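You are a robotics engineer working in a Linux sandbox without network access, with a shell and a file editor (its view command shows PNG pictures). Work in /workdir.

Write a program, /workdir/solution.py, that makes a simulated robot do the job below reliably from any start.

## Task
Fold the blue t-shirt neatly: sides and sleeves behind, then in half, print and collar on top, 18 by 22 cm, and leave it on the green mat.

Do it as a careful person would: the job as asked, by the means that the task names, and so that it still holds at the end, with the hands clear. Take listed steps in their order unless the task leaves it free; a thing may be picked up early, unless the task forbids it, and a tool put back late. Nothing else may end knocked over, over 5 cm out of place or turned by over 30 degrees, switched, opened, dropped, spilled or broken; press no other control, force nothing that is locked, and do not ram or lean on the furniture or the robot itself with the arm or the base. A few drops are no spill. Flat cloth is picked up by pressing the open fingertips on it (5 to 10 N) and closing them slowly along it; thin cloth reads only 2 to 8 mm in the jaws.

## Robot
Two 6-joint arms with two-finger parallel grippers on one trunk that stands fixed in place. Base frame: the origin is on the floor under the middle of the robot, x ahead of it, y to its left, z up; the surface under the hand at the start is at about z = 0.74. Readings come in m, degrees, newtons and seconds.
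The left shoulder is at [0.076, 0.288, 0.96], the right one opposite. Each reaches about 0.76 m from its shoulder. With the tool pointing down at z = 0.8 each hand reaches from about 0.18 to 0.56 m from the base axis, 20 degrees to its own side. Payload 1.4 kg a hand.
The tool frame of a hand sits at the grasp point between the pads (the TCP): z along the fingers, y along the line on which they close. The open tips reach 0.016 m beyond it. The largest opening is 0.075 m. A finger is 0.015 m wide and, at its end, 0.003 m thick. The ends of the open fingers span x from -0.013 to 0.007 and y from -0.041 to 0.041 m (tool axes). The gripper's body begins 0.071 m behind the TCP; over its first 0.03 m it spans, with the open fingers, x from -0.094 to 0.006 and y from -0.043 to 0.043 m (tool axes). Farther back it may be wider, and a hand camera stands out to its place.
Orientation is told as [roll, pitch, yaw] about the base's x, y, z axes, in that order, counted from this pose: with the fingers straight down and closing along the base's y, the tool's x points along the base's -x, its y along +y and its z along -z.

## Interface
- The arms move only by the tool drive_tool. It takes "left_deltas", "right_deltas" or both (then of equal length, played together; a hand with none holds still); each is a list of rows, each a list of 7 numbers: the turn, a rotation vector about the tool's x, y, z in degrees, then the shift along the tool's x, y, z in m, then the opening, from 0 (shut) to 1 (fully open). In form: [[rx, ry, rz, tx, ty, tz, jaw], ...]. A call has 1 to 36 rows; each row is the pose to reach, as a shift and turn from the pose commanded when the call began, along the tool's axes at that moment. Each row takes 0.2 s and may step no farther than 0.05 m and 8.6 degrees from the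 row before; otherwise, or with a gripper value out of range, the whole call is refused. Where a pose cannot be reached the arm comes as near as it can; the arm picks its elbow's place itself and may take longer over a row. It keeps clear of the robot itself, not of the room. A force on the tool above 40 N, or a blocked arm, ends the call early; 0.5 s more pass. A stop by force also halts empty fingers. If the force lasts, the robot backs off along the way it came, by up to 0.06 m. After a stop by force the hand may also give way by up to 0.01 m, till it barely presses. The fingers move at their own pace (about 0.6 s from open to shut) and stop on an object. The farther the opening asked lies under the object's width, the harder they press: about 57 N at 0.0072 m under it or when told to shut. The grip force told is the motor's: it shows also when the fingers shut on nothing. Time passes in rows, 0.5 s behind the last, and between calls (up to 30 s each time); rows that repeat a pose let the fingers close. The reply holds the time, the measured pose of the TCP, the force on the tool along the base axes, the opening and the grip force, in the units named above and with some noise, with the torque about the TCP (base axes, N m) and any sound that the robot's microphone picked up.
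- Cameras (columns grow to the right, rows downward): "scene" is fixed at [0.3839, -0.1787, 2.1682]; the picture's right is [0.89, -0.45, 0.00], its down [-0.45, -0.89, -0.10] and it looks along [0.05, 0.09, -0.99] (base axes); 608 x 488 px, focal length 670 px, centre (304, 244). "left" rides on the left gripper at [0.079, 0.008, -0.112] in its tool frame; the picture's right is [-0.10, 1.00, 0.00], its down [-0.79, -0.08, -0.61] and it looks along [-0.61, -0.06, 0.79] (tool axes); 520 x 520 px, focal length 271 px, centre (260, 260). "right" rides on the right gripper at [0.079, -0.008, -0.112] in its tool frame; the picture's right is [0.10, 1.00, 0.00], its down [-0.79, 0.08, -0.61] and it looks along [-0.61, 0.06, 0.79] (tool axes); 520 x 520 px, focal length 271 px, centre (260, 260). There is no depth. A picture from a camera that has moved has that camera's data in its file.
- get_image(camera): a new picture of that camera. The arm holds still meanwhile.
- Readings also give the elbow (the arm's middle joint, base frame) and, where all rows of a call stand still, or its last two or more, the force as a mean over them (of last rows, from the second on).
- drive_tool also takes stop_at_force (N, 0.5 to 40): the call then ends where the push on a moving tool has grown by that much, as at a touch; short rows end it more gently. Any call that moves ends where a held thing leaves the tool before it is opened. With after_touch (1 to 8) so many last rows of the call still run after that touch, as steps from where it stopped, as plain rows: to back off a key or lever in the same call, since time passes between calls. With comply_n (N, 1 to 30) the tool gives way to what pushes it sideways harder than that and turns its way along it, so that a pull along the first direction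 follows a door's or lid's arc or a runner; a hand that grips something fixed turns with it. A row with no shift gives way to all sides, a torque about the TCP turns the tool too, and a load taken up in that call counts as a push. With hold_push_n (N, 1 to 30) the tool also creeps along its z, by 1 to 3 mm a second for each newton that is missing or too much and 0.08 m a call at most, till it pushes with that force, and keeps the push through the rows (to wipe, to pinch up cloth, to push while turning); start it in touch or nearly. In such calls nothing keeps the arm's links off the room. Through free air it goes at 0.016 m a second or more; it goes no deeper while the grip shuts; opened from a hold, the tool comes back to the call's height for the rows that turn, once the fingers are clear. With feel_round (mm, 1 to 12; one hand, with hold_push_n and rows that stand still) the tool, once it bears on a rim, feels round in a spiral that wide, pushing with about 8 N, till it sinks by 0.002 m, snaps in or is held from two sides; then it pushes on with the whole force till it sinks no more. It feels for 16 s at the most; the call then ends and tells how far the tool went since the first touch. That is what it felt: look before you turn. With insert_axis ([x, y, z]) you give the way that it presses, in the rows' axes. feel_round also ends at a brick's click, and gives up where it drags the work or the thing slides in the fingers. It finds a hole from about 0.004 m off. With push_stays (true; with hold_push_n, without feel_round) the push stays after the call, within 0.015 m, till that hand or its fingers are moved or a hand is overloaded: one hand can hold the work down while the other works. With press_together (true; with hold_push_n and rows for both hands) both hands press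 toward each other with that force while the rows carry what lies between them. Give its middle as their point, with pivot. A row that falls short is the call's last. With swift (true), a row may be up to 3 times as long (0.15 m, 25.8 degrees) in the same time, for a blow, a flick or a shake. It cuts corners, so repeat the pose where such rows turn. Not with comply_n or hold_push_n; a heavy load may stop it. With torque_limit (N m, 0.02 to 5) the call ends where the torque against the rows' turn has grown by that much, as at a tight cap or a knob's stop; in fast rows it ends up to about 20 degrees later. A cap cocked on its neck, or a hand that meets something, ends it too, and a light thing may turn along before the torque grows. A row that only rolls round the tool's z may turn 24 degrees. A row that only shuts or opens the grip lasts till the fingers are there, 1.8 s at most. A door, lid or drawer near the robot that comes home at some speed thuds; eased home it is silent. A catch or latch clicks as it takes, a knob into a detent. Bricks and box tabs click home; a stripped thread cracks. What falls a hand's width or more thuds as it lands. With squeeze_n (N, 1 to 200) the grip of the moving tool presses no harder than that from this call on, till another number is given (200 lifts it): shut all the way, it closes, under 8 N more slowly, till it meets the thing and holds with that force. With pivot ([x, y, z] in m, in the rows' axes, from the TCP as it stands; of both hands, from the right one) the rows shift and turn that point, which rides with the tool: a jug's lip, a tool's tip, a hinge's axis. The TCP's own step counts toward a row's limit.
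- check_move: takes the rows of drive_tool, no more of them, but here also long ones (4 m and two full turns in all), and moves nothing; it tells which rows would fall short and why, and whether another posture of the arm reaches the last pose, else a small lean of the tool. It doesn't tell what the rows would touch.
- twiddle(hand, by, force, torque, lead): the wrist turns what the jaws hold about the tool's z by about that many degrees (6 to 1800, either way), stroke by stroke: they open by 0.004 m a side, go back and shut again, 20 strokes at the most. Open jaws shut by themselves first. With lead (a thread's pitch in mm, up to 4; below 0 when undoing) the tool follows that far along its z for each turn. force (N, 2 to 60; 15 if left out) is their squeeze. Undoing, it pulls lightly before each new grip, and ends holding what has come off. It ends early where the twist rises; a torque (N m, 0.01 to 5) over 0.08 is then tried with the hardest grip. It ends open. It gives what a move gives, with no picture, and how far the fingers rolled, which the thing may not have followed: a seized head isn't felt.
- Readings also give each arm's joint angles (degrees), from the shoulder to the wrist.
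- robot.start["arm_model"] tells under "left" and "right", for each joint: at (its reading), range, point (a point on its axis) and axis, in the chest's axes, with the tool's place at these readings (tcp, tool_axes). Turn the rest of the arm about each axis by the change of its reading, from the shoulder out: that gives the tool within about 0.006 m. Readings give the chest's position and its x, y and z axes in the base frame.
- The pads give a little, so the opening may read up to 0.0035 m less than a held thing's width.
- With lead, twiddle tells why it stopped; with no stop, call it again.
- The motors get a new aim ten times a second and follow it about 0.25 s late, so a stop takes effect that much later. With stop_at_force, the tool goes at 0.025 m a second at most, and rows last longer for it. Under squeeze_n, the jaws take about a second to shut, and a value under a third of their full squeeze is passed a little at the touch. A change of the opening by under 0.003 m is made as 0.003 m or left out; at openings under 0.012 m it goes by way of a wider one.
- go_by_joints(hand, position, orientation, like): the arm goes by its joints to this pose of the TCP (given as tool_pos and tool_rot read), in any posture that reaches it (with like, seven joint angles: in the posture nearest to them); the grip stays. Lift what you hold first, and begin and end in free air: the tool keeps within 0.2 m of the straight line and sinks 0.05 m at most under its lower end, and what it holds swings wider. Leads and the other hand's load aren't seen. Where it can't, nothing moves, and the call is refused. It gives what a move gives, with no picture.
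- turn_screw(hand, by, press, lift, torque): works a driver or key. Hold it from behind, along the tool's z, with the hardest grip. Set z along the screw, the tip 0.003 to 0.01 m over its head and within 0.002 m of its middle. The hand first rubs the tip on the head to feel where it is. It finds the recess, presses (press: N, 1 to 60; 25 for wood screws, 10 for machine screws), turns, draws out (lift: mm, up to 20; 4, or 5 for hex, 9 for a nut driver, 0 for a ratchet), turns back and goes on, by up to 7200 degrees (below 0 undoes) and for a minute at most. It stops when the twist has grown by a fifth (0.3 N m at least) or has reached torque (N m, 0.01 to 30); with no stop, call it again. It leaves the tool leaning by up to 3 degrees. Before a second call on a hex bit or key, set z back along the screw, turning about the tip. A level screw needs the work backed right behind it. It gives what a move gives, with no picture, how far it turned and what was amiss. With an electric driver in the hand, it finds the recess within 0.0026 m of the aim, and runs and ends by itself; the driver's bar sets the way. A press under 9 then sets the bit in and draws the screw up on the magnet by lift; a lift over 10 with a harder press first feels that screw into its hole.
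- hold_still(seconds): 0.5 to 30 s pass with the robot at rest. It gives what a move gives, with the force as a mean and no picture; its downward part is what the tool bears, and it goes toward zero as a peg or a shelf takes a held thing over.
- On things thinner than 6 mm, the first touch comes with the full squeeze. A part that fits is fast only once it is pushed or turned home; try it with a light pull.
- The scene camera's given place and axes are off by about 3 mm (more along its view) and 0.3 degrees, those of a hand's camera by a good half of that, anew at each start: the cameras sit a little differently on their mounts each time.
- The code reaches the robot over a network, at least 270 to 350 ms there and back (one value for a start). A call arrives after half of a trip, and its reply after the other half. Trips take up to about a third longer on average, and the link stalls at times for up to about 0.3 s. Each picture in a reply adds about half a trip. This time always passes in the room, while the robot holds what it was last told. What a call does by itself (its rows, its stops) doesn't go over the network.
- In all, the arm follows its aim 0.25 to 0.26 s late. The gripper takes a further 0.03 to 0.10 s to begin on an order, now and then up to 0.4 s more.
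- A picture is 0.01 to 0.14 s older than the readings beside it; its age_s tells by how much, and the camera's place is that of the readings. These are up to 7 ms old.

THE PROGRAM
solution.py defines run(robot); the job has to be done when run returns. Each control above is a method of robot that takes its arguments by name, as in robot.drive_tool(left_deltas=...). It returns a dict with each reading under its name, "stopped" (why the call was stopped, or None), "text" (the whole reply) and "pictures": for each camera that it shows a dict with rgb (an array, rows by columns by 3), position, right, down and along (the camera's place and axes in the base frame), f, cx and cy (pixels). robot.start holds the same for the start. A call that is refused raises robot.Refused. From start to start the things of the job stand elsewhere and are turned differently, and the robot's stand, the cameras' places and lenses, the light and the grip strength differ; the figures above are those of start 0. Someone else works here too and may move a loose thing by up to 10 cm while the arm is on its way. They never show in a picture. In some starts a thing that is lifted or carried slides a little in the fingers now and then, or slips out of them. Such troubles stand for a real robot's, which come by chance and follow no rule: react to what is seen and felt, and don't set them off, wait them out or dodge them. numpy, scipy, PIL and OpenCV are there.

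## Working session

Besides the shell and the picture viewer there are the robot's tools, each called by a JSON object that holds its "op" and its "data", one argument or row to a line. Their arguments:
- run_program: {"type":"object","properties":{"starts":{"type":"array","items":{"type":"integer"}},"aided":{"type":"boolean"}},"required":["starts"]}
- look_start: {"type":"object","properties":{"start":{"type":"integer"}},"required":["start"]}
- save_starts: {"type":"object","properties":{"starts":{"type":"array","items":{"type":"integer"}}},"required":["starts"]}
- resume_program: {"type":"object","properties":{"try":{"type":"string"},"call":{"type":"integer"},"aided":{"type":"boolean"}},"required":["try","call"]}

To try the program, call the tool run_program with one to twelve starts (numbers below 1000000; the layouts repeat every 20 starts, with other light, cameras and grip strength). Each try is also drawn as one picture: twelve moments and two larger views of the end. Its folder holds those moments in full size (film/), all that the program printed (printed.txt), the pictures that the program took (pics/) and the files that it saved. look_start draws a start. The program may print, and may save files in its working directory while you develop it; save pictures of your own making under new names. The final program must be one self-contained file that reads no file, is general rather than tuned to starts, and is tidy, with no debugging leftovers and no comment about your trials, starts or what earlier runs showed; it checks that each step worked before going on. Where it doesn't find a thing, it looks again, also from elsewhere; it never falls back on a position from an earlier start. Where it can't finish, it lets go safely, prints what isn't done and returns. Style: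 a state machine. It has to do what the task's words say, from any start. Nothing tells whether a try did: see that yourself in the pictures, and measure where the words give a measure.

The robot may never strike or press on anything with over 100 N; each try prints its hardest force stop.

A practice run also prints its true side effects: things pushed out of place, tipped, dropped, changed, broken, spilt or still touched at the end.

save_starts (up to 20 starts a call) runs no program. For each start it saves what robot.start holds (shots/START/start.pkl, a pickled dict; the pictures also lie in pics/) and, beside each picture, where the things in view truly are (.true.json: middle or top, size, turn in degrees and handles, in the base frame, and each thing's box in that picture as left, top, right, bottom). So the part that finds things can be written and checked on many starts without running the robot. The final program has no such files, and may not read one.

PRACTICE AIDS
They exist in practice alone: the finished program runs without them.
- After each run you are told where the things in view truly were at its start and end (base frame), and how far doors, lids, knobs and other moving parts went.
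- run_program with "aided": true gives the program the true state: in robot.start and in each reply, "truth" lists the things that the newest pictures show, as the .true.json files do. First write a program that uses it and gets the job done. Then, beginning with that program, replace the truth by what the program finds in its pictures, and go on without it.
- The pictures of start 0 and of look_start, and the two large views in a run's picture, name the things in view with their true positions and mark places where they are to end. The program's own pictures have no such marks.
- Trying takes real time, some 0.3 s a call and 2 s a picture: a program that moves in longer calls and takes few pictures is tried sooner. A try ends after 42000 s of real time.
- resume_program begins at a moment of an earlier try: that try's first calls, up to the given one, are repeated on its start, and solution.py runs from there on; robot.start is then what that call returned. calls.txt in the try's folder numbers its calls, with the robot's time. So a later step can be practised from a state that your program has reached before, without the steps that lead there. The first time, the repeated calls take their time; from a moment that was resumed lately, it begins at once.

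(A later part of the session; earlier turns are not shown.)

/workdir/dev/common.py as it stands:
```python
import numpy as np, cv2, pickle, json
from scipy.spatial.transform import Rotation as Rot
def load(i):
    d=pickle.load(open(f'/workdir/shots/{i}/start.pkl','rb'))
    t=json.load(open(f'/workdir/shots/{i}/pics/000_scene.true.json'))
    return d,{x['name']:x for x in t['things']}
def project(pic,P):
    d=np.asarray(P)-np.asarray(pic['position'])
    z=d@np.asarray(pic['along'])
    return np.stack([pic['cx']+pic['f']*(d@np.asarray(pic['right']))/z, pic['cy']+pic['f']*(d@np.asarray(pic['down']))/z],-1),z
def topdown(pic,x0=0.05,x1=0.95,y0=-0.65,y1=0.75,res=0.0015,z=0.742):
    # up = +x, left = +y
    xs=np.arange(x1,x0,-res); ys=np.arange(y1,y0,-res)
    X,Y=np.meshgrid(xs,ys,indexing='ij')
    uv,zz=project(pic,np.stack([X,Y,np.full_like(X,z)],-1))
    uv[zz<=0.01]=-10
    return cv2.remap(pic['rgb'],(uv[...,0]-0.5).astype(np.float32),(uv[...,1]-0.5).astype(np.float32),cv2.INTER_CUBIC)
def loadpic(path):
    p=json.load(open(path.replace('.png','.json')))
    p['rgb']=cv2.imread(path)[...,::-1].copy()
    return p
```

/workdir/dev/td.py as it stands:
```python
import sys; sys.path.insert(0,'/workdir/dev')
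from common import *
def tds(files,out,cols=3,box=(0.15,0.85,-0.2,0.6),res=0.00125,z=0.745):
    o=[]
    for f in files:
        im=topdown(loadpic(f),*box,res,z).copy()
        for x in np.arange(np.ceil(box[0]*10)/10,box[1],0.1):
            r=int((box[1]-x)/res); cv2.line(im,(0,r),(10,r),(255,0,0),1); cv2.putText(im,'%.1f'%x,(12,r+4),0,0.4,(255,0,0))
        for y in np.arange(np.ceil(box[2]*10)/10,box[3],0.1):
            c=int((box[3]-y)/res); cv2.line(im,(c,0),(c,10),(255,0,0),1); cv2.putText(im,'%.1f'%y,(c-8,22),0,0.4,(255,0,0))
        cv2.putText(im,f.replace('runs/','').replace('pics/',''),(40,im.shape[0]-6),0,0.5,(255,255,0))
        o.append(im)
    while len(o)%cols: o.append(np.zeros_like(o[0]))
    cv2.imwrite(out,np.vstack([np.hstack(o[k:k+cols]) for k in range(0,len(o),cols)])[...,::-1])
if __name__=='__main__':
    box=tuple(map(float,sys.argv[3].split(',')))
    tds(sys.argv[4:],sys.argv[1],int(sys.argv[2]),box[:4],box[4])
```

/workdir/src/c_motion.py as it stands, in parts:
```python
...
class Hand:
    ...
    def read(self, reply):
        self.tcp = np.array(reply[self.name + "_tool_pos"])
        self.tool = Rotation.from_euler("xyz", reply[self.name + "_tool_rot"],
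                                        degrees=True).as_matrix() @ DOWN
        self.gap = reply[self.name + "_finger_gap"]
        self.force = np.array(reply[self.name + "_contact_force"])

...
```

```bash
cd /workdir && cat > dev/pic.py <<'EOF'
"""file of the picture taken in call n of a run (call numbers as in log.txt)"""
import glob,re
def pics(run):
    out={}; n=0
    by={c:sorted(glob.glob(f'{run}/pics/*_{c}.png'))[1:] for c in ('left','right','scene')}
    L=open(run+'/log.txt').read().split('\n'); res=[]
    for k,l in enumerate(L):
        m=re.match(r' *#(\d+) pic (\w+)',l)
        if m and by[m[2]]: res.append((int(m[1]),m[2],by[m[2]].pop(0),L[k-1],L[k+1]))
    return res
EOF
python3 - <<'EOF'
import sys; sys.path.insert(0,'/workdir/dev')
from pic import pics
from td import tds
fs=[]
for i in (0,1,3,7):
    fs+=[f for n,c,f,a,b in pics(f'runs/007_start{i}') if c=='scene' and b.startswith('LOOK') and 'sizes []' not in b][1:2]
tds(fs,'/tmp/a.png',4,(0.18,0.46,-0.12,0.42),0.00135)
fs=[]
for i in (0,1,3,7):
    fs+=[f for n,c,f,a,b in pics(f'runs/007_start{i}') if c=='scene' and b.startswith('LOOK') and 'sizes []' not in b][2:3]
fs+=[f for n,c,f,a,b in pics('runs/007_start7') if c=='scene'][-3:]
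tds(fs,'/tmp/b.png',7,(0.1,0.75,-0.26,0.14),0.00175)
import cv2,numpy as np
a=cv2.imread('/tmp/a.png');b=cv2.imread('/tmp/b.png');W=min(a.shape[1],b.shape[1]);cv2.imwrite('/tmp/a.png',np.vstack([a[:,:W],b[:,:W]]))
EOF
```

```text
(no output)
```

View /tmp/a.png

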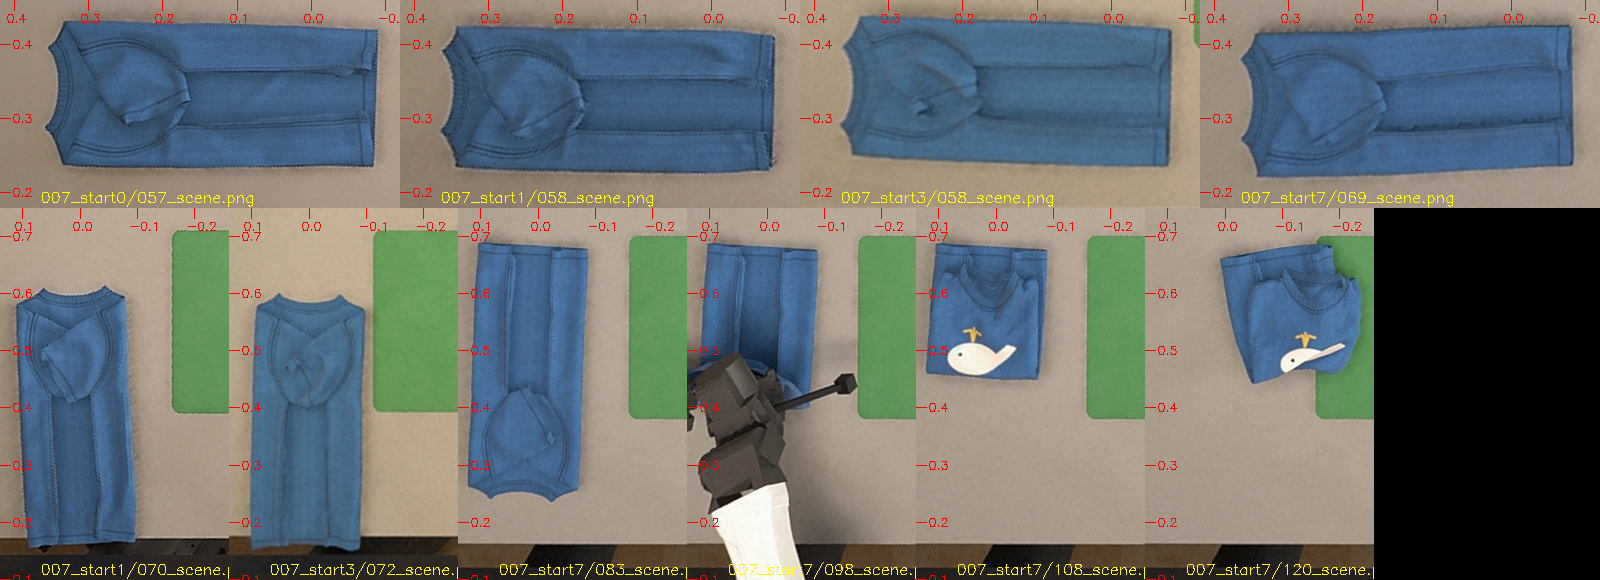

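```bash
cd /workdir; ls; ls src dev runs; wc -l src/* dev/x6.py; cat src/a_geometry.py src/b_vision.py
```

```text
dev
pics
runs
shots
solution.py
src
start0
dev:
al2.py
align.py
base.py
build.sh
common.py
devlog.py
e1.py
e2.py
e3.py
e4.py
fake.py
fake2.py
keys.py
kin.py
mont.py
pic.py
td.py
x6.py

runs:
002_start19
003_start0
003_start1
003_start3
003_start6
004_start14
005_start0
005_start1
005_start14
005_start17
005_start3
005_start6
006_start0
006_start1
006_start14
006_start16
006_start17
006_start2
006_start3
006_start4
006_start6
006_start7
007_start0
007_start1
007_start14
007_start16
007_start17
007_start2
007_start3
007_start4
007_start6
007_start7

src:
a_geometry.py
b_vision.py
c_motion.py
   98 src/a_geometry.py
  124 src/b_vision.py
  315 src/c_motion.py
  170 dev/x6.py
  707 total
"""Fold the blue t-shirt to 18 x 22 cm, print and collar on top, and leave it on the green mat."""
import itertools

import cv2
import numpy as np
from scipy.optimize import least_squares
from scipy.spatial.transform import Rotation

TABLE_Z = 0.74
CLOTH_Z = 0.743
WIDTH, LENGTH = 0.18, 0.22

# The flat shirt's outline: u across, v from the middle of the hem to the collar.
HALF_OUTLINE = np.array([(0.1655, 0), (0.1665, 0.262), (0.204, 0.249), (0.258, 0.338),
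                         (0.238, 0.354), (0.152, 0.402), (0.076, 0.431), (0.054, 0.447),
                         (0.03, 0.435), (0, 0.432)])
SHIRT = np.vstack([HALF_OUTLINE, (HALF_OUTLINE * [-1, 1])[-2::-1]])


class Trouble(Exception):
    """A step did not go as it should."""


# ---------------------------------------------------------------- plane geometry

def unit(vector):
    return np.asarray(vector, float) / np.linalg.norm(vector)


def heading(degrees):
    return np.array([np.cos(np.radians(degrees)), np.sin(np.radians(degrees))])


def bearing(vector):
    return np.degrees(np.arctan2(vector[1], vector[0]))


def wrap(degrees):
    return (degrees + 180) % 360 - 180


class Frame:
    """A place on the table: an origin, and axes u and v turned by `angle` from x and y."""

    def __init__(self, origin, angle):
        self.origin, self.angle = np.array(origin, float), float(angle)
        self.u, self.v = heading(angle), heading(angle + 90)

    def world(self, points):
        return self.origin + np.asarray(points, float) @ [self.u, self.v]

    def local(self, points):
        return (np.asarray(points, float) - self.origin) @ np.array([self.u, self.v]).T

    @staticmethod
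    def through(local, world, angle):
        """The frame of that angle which has its point `local` at `world`."""
        return Frame(np.asarray(world) - Frame((0, 0), angle).world(local), angle)


def rectangle(width, length):
    return np.array([(1, -1), (1, 1), (-1, 1), (-1, -1)]) * [width / 2, length / 2]


def folded_in(outline, side, at_hem, at_shoulder):
    """An outline with one side folded in, along a line so far from the middle at its two ends."""
    kept = []
    for a, b in zip(outline, np.roll(outline, -1, 0)):
        over_a, over_b = (side * u - at_hem - (at_shoulder - at_hem) * v / 0.42 for u, v in (a, b))
        if over_a <= 0:
            kept.append(a)
        if over_a * over_b < 0:
            kept.append(a + (b - a) * over_a / (over_a - over_b))
    return np.array(kept)


def distance_outside(points, polygon):
    """Signed distances of points from an anticlockwise polygon, negative inside."""
    sides = np.roll(polygon, -1, 0) - polygon
    offsets = points[:, None] - polygon
    along = np.clip((offsets * sides).sum(-1) / (sides ** 2).sum(-1), 0, 1)
    distance = np.linalg.norm(offsets - along[..., None] * sides, axis=-1).min(1)
    spans = (offsets[..., 1] >= 0) != (offsets[..., 1] >= sides[:, 1])
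    left = (sides[:, 0] * offsets[..., 1] - sides[:, 1] * offsets[..., 0]) * sides[:, 1] > 0
    return np.where((spans & left).sum(1) % 2, -distance, distance)


def robust_fit(misfit, spread, scales=(8, 3, 1)):
    """The parameters that make misfit() small, outliers aside; `spread` is their expected size."""
    def residuals(x, scale):
        r = misfit(x * spread) / scale
        return np.r_[0.4 * scale * np.sign(r) * np.sqrt(np.log1p(r ** 2)), x]

    x = np.zeros(len(spread))
    for scale in scales:
        x = least_squares(residuals, x, args=(scale,), max_nfev=25).x
    return x * spread


# ---------------------------------------------------------------- seeing

MAP_CORNER, MAP_CELL, MAP_SHAPE = np.array([0.04, -0.72]), 0.002, (460, 760)
MAP_POINTS = MAP_CORNER + MAP_CELL * np.dstack(np.indices(MAP_SHAPE))


def cleaned(mask, size=3):
    return cv2.morphologyEx(mask.astype(np.uint8), cv2.MORPH_OPEN, np.ones((size, size))) > 0


def largest_patch(mask):
    """The largest connected patch of a mask, with its holes filled."""
    contours, _ = cv2.findContours(mask.astype(np.uint8), cv2.RETR_EXTERNAL, cv2.CHAIN_APPROX_NONE)
    patch = np.zeros(mask.shape, np.uint8)
    if contours:
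        cv2.drawContours(patch, [max(contours, key=cv2.contourArea)], -1, 1, -1)
    return patch > 0


def drawn(polygon):
    """A polygon on the table, as a mask of the map."""
    mask = np.zeros(MAP_SHAPE, np.uint8)
    cells = np.round((polygon - MAP_CORNER)[:, ::-1] / MAP_CELL * 16).astype(np.int32)
    return cv2.fillPoly(mask, [cells], 1, shift=4) > 0


class View:
    """One picture, sorted by colour, and the camera that took it."""

    def __init__(self, picture, gripper=()):
        """`gripper` lists the convex parts of a hand that stand in its own camera's way."""
        self.position = np.array(picture["position"], float)
        self.axes = np.array([picture[name] for name in ("right", "down", "along")], float)
        self.focal, self.centre = picture["f"], np.array([picture["cx"], picture["cy"]])
        logs = np.log(cv2.GaussianBlur(picture["rgb"].astype(np.float32), (0, 0), 0.8) + 8)
        red, green, blue = logs.transpose(2, 0, 1)
        self.green = cleaned((green - (red + blue) / 2 > 0.2) & (green - red > 0.15)
                             & (green - blue > 0.1))
        self.blue = cleaned(blue - red > 0.22) & ~self.green
        self.hidden = np.zeros(self.blue.shape, np.uint8)
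        for part in gripper:
            cv2.fillConvexPoly(self.hidden, cv2.convexHull(self.pixels(part).astype(np.int32)), 1)
        self.hidden = cv2.dilate(self.hidden, np.ones((9, 9))) > 0
        self.blue_edge, self.green_edge = (self._edge(mask, green, 0.8 if gripper else 0.15)
                                           for mask in (self.blue, self.green))

    def _edge(self, mask, brightness, darker):
        """Pixels where a mask ends on the table, and not at a dark part of the robot."""
        rows, columns = np.nonzero(mask[:, 1:] != mask[:, :-1])
        across = np.c_[columns + 1.0, rows + 0.5]
        rows, columns = np.nonzero(mask[1:] != mask[:-1])
        pixels = np.vstack([across, np.c_[columns + 0.5, rows + 1.0]])
        pixels = pixels[((pixels > 6) & (pixels < np.array(mask.shape[::-1]) - 6)).all(1)]
        pixels = np.random.default_rng(0).permutation(pixels)[::3]
        down, right = np.gradient(cv2.GaussianBlur(mask.astype(np.float32), (0, 0), 2))
        columns, rows = pixels.astype(int).T
        inward = np.c_[right[rows, columns], down[rows, columns]]
        inward *= 5 / (np.linalg.norm(inward, axis=1, keepdims=True) + 1e-9)
        inside, outside = (brightness[tuple((pixels + sign * inward).astype(int).T[::-1])]
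                           for sign in (1, -1))
        return pixels[(outside > inside - darker) & ~self.hidden[rows, columns]]

    def pixels(self, points):
        rays = (points - self.position) @ self.axes.T
        return self.centre + self.focal * rays[..., :2] / np.maximum(rays[..., 2:], 1e-3)

    def on_table(self, pixels, z=CLOTH_Z, turn=np.eye(3), position=None):
        """Where the rays through pixels meet the height z, and how far away that is."""
        position = self.position if position is None else position
        rays = np.c_[(pixels - self.centre) / self.focal, np.ones(len(pixels))] @ self.axes @ turn.T
        depth = (z - position[2]) / np.minimum(rays[:, 2], -1e-3)
        return position[:2] + depth[:, None] * rays[:, :2], depth

    def mapped(self, mask, z=CLOTH_Z):
        """A mask of the picture as a mask of the map."""
        pixels = self.pixels(np.dstack([MAP_POINTS, np.full(MAP_SHAPE, z)])) - 0.5
        return cv2.remap(mask.astype(np.float32), pixels.astype(np.float32), None,
                         cv2.INTER_LINEAR) > 0.5

    def seen(self):
        return self.mapped(~self.hidden)


def search(mask, seen, outline, angles):
    """The frame, roughly, in which an outline best covers a mask of the map."""
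    step = 4
    evidence = cv2.resize(np.where(mask, 1, -0.3 * seen).astype(np.float32), None, fx=1 / step,
                          fy=1 / step, interpolation=cv2.INTER_AREA)
    middle = (outline.min(0) + outline.max(0)) / 2
    size = int(np.linalg.norm(outline - middle, axis=1).max() / (step * MAP_CELL)) + 1
    best = -np.inf, None
    for angle in angles:
        cells = Frame.through(middle, (0, 0), angle).world(outline) / (step * MAP_CELL) + size
        stamp = cv2.fillPoly(np.zeros((2 * size + 1,) * 2, np.float32),
                             [np.round(cells[:, ::-1]).astype(np.int32)], 1)
        score = cv2.filter2D(evidence, -1, stamp, borderType=cv2.BORDER_CONSTANT)
        cell = np.array(np.unravel_index(score.argmax(), score.shape))
        if score.max() > best[0]:
            place = MAP_CORNER + MAP_CELL * (step * cell + (step - 1) / 2)
            best = score.max(), Frame.through(middle, place, angle)
    return best[1]


def fit_outline(points, frame, outline_of, spread=()):
    """Move a frame, and set the sizes in outline_of(*sizes), so that it meets edge points."""
    middle = frame.local(points).mean(0)

    def moved(x):
        return Frame.through(middle, frame.world(middle) + x[:2], frame.angle + x[2])

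    x = robust_fit(lambda x: distance_outside(moved(x).local(points), outline_of(*x[3:])) / 0.002,
                   np.array([0.03, 0.03, 6, *spread]))
    return moved(x), x[3:]


def edge_points(view, pixels, patch, z=CLOTH_Z):
    """The edge pixels that belong to a patch of the map, as points on the table."""
    points, _ = view.on_table(pixels, z)
    cells = np.round((points - MAP_CORNER) / MAP_CELL).astype(int)
    on_map = ((cells >= 0) & (cells < MAP_SHAPE)).all(1)
    rim = cv2.morphologyEx(patch.astype(np.uint8), cv2.MORPH_GRADIENT, np.ones((7, 7)))
    return points[on_map][rim[tuple(cells[on_map].T)] > 0]
```

```bash
cd /workdir; cat src/c_motion.py
```

```text
# ---------------------------------------------------------------- moving

# A pose is an array: the fingertips' x, y, z, the hand's yaw, the way the fingers lean
# (degrees toward x and toward y) and the gap between them.
XY, Z, YAW, LEAN, GAP = slice(0, 2), 2, 3, slice(4, 6), 6
DOWN = np.diag([-1.0, 1.0, -1.0])
TIP = np.array([-0.003, 0, 0.016])
OPENING = 0.075
HOVER_Z, TRAVEL_Z = 0.775, 0.83
# Balls (tool x, y, z, radius) round camera, gripper and wrist, to keep off the robot's front.
HULL = np.array([(0.079, 0, -0.112, 0.02), (-0.094, 0.043, -0.085, 0.006),
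                 (-0.094, -0.043, -0.085, 0.006), (0, 0, -0.09, 0.051), (0, 0, -0.19, 0.051)])
FRONT_X, FRONT_Y = 0.167, 0.45
FINGER = np.array([(x, y, z) for back, wide, z in ((-0.013, 0.003, 0.016), (-0.06, 0.029, -0.058),
                                                   (-0.06, 0.029, -0.072))
                   for x in (back, 0.007) for y in (0, wide)])
PALM = np.array(list(itertools.product((0.009, -0.05), (-0.05, 0.05), (-0.065, -0.14))))


def pose(place, z, yaw, lean=(0, 0), gap=0.0):
    return np.array([*place, z, yaw, *lean, gap], float)


def changed(old, part, value):
    new = old.copy()
    new[part] = value
    return new


def leaning(lean):
    return Rotation.from_rotvec([lean[1], -lean[0], 0], degrees=True).as_matrix()


def orientation(of):
    return leaning(of[LEAN]) @ Rotation.from_euler("z", of[YAW], degrees=True).as_matrix() @ DOWN


def hull(of):
    return of[:3] + (HULL[:, :3] - TIP) @ orientation(of).T


def clearance(one, other):
    apart = np.linalg.norm(hull(one)[:, None] - hull(other), axis=-1)
    return (apart - HULL[:, 3] - HULL[:, 3:]).min()


def choose(options, room=0.04):
    """Of each hand's possible lists of poses, the first that keep the hands apart."""
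    for lists in itertools.product(*options.values()):
        if len(lists) == 1 or min(map(clearance, *lists)) > room:
            return dict(zip(options, lists))
    return None


class Hand:
    """One arm: its geometry, what it reads, and what it was last told."""

    def __init__(self, name, start):
        self.name, self.side = name, 1 if name == "left" else -1
        self.wrist_error = np.zeros(3)
        model, chest = start["arm_model"][name], np.array(start["chest position"])
        points, axes = np.array(model["point"]) + chest, np.array(model["axis"], float)
        tool = np.array(model["tool_axes"]).T
        wrist = points[6] + axes[6] * ((points[5] - points[6]) @ axes[6])
        self.base = points[0][:2]
        self.wrist = tool.T @ (wrist - model["tcp"] - chest)
        out = unit(wrist[:2] - self.base)
        chain = np.array([((p[:2] - self.base) @ out, p[2]) for p in (*points[[1, 3, 4]], wrist)])
        links = np.diff(chain, axis=0)
        self.shoulder, self.lengths = chain[0], np.hypot(*links.T)
        slopes = np.array([bearing(link) for link in links])
        pitch, roll = self._pitch_and_roll(out, tool)
        self.last_link = slopes[2] - pitch
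        self.roll_sign = np.sign(axes[6] @ tool[:, 2])
        self.zeros = np.array(model["at"])[[3, 4, 6]] - [*-np.diff(slopes), self.roll_sign * roll]
        self.read(start)
        self.take_over()

    @staticmethod
    def _pitch_and_roll(out, tool):
        pitch = bearing((tool[:2, 2] @ out, tool[2, 2]))
        cosine, sine = heading(pitch)
        across = np.r_[-sine * out, cosine]
        return pitch, bearing((-tool[:, 0] @ across, tool[:, 1] @ across))

    def wrist_axes(self, tcp, tool):
        out = unit((tcp + tool @ self.wrist)[:2] - self.base)
        sideways = np.array([-out[1], out[0], 0])
        return np.array([sideways, unit(np.cross(sideways, tool[:, 2])), tool[:, 2]])

    def error_turn(self, tcp, tool):
        """The turn from the hand as it is read to the hand as it truly lies."""
        return Rotation.from_rotvec(self.wrist_error @ self.wrist_axes(tcp, tool)).as_matrix()

    def read(self, reply):
        self.tcp = np.array(reply[self.name + "_tool_pos"])
        self.tool = Rotation.from_euler("xyz", reply[self.name + "_tool_rot"],
                                        degrees=True).as_matrix() @ DOWN
        self.gap = reply[self.name + "_finger_gap"]
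        self.force = np.array(reply[self.name + "_contact_force"])

    @property
    def measured(self):
        tool = self.error_turn(self.tcp, self.tool) @ self.tool
        fingers = tool[:, 2]
        lean = heading(bearing(fingers)) * np.degrees(np.arccos(np.clip(-fingers[2], -1, 1)))
        tip = self.tcp + tool @ TIP
        yaw = self.unwound(bearing((leaning(lean).T @ tool @ DOWN)[:, 0]), tip[:2])
        return pose(tip[:2], tip[2], yaw, lean, self.gap)

    def take_over(self, gap=None):
        """Go on from where the hand is, as the robot does after a call that ended early."""
        self.command = self.tcp, self.tool
        self.aim = changed(self.measured, GAP, self.gap if gap is None else gap)

    def find_height(self):
        """After a held push has shifted the command, reckon its height from the risen hand."""
        shift = np.array([0, 0, self.measured[Z] + 0.005 - self.aim[Z]])
        self.aim = changed(self.aim, Z, self.aim[Z] + shift[2])
        self.command = self.command[0] + shift, self.command[1]

    def unwound(self, yaw, place):
        outward = bearing(place - self.base)
        return outward + wrap(yaw - outward)

    def as_command(self, target):
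        tool = orientation(target)
        tcp = target[:3] - tool @ TIP
        return tcp, self.error_turn(tcp, tool).T @ tool

    def joints(self, target):
        """The angles of elbow, wrist bend and wrist roll for a pose; too far off, the elbow is straight."""
        tcp, tool = self.as_command(target)
        wrist = tcp + tool @ self.wrist
        outward = wrist[:2] - self.base
        pitch, roll = self._pitch_and_roll(unit(outward), tool)
        upper, fore, last = self.lengths
        span = (np.array([np.hypot(*outward), wrist[2]]) - self.shoulder
                - last * heading(pitch + self.last_link))
        cosine = (span @ span - upper ** 2 - fore ** 2) / (2 * upper * fore)
        bend = np.degrees(np.arccos(np.clip(cosine, -1, 1)))
        forearm = bearing(span) + bearing([upper, 0] + fore * heading(bend)) - bend
        return wrap(self.zeros + [bend, forearm - pitch - self.last_link, self.roll_sign * roll])

    def reaches(self, target, margin=0):
        elbow, bend, roll = self.joints(target)
        return elbow > 24 + margin and abs(bend) < 85 - margin and abs(roll) < 115 - margin

    @staticmethod
    def intrusion(target):
        """How far the hand would stand into the robot's front."""
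        balls = hull(target)
        ahead = abs(balls[:, 1]) - HULL[:, 3] < FRONT_Y
        return np.max((FRONT_X + HULL[:, 3] - balls[:, 0]) * ahead, initial=0)

    def eased(self, target):
        """The pose, leant, turned and shifted outward as far as the arm needs for it."""
        target = target.copy()
        for _ in range(60):
            if self.reaches(target):
                target[0] += self.intrusion(target)
                return target
            outward = target[XY] - self.base
            if abs(self.joints(target)[2]) >= 115:
                target[YAW] -= np.sign(target[YAW] - bearing(outward))
            else:
                target[LEAN] += unit(outward)
        raise Trouble("a place is out of reach")

    def give(self, place):
        """How far the soft arm gives, in m for each N that it presses down there."""
        return 0.011 * np.sum((place - self.base) ** 2)

    def postures(self, places, yaws, turns, leans, gap):
        """The ways to stand at all the places with both fingertips level, by lean and turn."""
        for lean in leans:
            for turn in turns:
                along = np.asarray(yaws, float) + turn
                along += self.unwound(along[0], places[0]) - along[0]
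                poses = [pose(place, CLOTH_Z, yaw, lean * heading(yaw), gap)
                         for place, yaw in zip(places, along)]
                if all(abs(p[YAW] - bearing(p[XY] - self.base)) < 150
                       and p[0] > 0.215 and not self.intrusion(p)
                       and self.reaches(changed(p, Z, TABLE_Z - 7 * self.give(p[XY])), 5)
                       and self.reaches(changed(p, Z, HOVER_Z), 5) for p in poses):
                    yield poses


class Arms:
    """Both arms, moved together through poses."""

    def __init__(self, robot):
        self.robot = robot
        self.left, self.right = self.hands = [Hand(name, robot.start) for name in ("left", "right")]

    def move(self, paths, step=0.045, settle=0, **options):
        """Take hands through their lists of poses, in rows no longer than `step`."""
        hands = list(paths)
        rows, last = [], np.array([hand.aim for hand in hands])
        for waypoint in zip(*paths.values()):
            goal = np.array([hand.eased(target) for hand, target in zip(hands, waypoint)])
            way = goal - last
            count = max(1, int(np.ceil(max(np.linalg.norm(way[:, :3], axis=1).max() / step,
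                                           np.linalg.norm(way[:, 3:6], axis=1).max() / 7.5))))
            for k in range(1, count + 1):
                rows.append([hand.eased(p) for hand, p in zip(hands, last + way * k / count)])
            last = goal
        self._play(hands, rows + rows[-1:] * settle, options)

    def _play(self, hands, rows, options):
        commands, aims = [[hand.command for hand in hands]], [[hand.aim for hand in hands]]
        for row in rows:
            pairs = list(zip(commands[-1], (hand.as_command(p) for hand, p in zip(hands, row))))
            ways = [(b[0] - a[0], Rotation.from_matrix(a[1].T @ b[1]).as_rotvec()) for a, b in pairs]
            count = 1 + int(max(max(np.linalg.norm(shift) / 0.049, np.linalg.norm(turn) / 0.148)
                                for shift, turn in ways))
            for t in np.arange(1, count + 1) / count:
                commands.append([(a[0] + t * shift, a[1] @ Rotation.from_rotvec(t * turn).as_matrix())
                                 for (a, _), (shift, turn) in zip(pairs, ways)])
                aims.append(row)
        for first in range(1, len(commands), 36):
            last = min(first + 36, len(commands)) - 1
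            deltas = {}
            for k, hand in enumerate(hands):
                tcp, tool = hand.command
                deltas[hand.name + "_deltas"] = [
                    [*Rotation.from_matrix(tool.T @ command[k][1]).as_rotvec(degrees=True).tolist(),
                     *(tool.T @ (command[k][0] - tcp)).tolist(),
                     float(np.clip(aim[k][GAP] / OPENING, 0, 1))]
                    for command, aim in zip(commands[first:last + 1], aims[first:last + 1])]
            reply = self.robot.drive_tool(**deltas, **options)
            for hand in self.hands:
                hand.read(reply)
            if reply["stopped"] or "out of reach" in reply["text"]:
                for hand in hands:
                    hand.take_over(0.0 if hand.aim[GAP] == 0 else None)
                raise Trouble(reply["stopped"] or "a hand could not reach its pose")
            for k, hand in enumerate(hands):
                hand.command, hand.aim = commands[last][k], aims[last][k]

    def hover(self, targets):
        """Bring hands up, across, and down to just above their poses on the table."""
        self.move({hand: [changed(hand.aim, Z, max(hand.aim[Z], TRAVEL_Z)),
                          changed(target, Z, TRAVEL_Z), changed(target, Z, HOVER_Z)]
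                   for hand, target in targets.items()}, settle=1)

    def press(self, targets, push):
        """From hovering, ease the fingertips down and press them on the cloth with `push` N."""
        paths = {}
        for hand, target in targets.items():
            lag = changed(hand.aim - hand.measured, GAP, 0)
            heights = 0.018, 0.01, 0.006, 0.002, -0.001, -0.6 * push * hand.give(target[XY])
            paths[hand] = [changed(target, Z, target[Z] + height) + lag for height in heights]
        self.move(paths, step=0.014)
        self.move({hand: [hand.aim] for hand in targets}, settle=4, hold_push_n=push)

    def rise(self, hands, height, push):
        """Stop pressing, and raise the fingertips by `height` from where they are."""
        paths = {}
        for hand in hands:
            here = changed(hand.aim, XY, hand.measured[XY])
            unloaded = hand.aim[Z] + push * hand.give(here[XY]) + 0.008
            paths[hand] = [changed(here, Z, unloaded), changed(here, Z, unloaded + height)]
        self.move(paths, step=0.02)
        for hand in hands:
            hand.find_height()

    def park(self):
        """Swing both arms out of the scene camera's way."""
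        paths = {hand: [changed(hand.aim, Z, max(hand.aim[Z], TRAVEL_Z)),
                        pose((0.30, 0.38 * hand.side), 0.93, 45 * hand.side, gap=0.04),
                        pose((0.20, 0.53 * hand.side), 0.96, 45 * hand.side, gap=0.04)]
                 for hand in self.hands}
        paths = {hand: path for hand, path in paths.items()
                 if np.linalg.norm(hand.aim[:3] - path[-1][:3]) > 0.03}
        if paths:
            self.move(paths, step=0.048)

    def view(self, hand, picture=None):
        """A hand camera's picture, with the camera where it truly lies."""
        finger = FINGER + [0, hand.gap / 2, 0]
        view = View(picture or self.robot.get_image(camera=hand.name)["pictures"][hand.name],
                    [hand.tcp + part @ hand.tool.T for part in (finger, finger * [1, -1, 1], PALM)])
        turn = hand.error_turn(hand.tcp, hand.tool)
        view.position = hand.tcp + turn @ (view.position - hand.tcp)
        view.axes = view.axes @ turn.T
        return view

    def calibrate(self, hand, view, shirt, mat):
        """Learn how the wrist lies off its readings, from the outlines of shirt and mat."""
        axes = hand.wrist_axes(hand.tcp, hand.tool)
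        edges = []
        for pixels, outline in ((view.blue_edge, shirt), (view.green_edge, mat)):
            points, depth = view.on_table(pixels)
            edges.append((pixels[(depth < 0.7) & (abs(distance_outside(points, outline)) < 0.15)],
                          outline))

        def misfit(x):
            turn = Rotation.from_rotvec(x[:3] @ axes).as_matrix()
            position = hand.tcp + x[3:] + turn @ (view.position - hand.tcp)
            parts = []
            for pixels, outline in edges:
                points, depth = view.on_table(pixels, CLOTH_Z, turn, position)
                parts.append(distance_outside(points, outline) / (0.0015 + 0.003 * depth))
            return np.concatenate(parts)

        x = robust_fit(misfit, np.array([0.06] * 3 + [0.01] * 3))
        fits = abs(misfit(x)) < 1.5
        if fits.sum() < 100 or fits.mean() < 0.7:
            return False
        hand.wrist_error += x[:3]
        hand.take_over()
        return True
```

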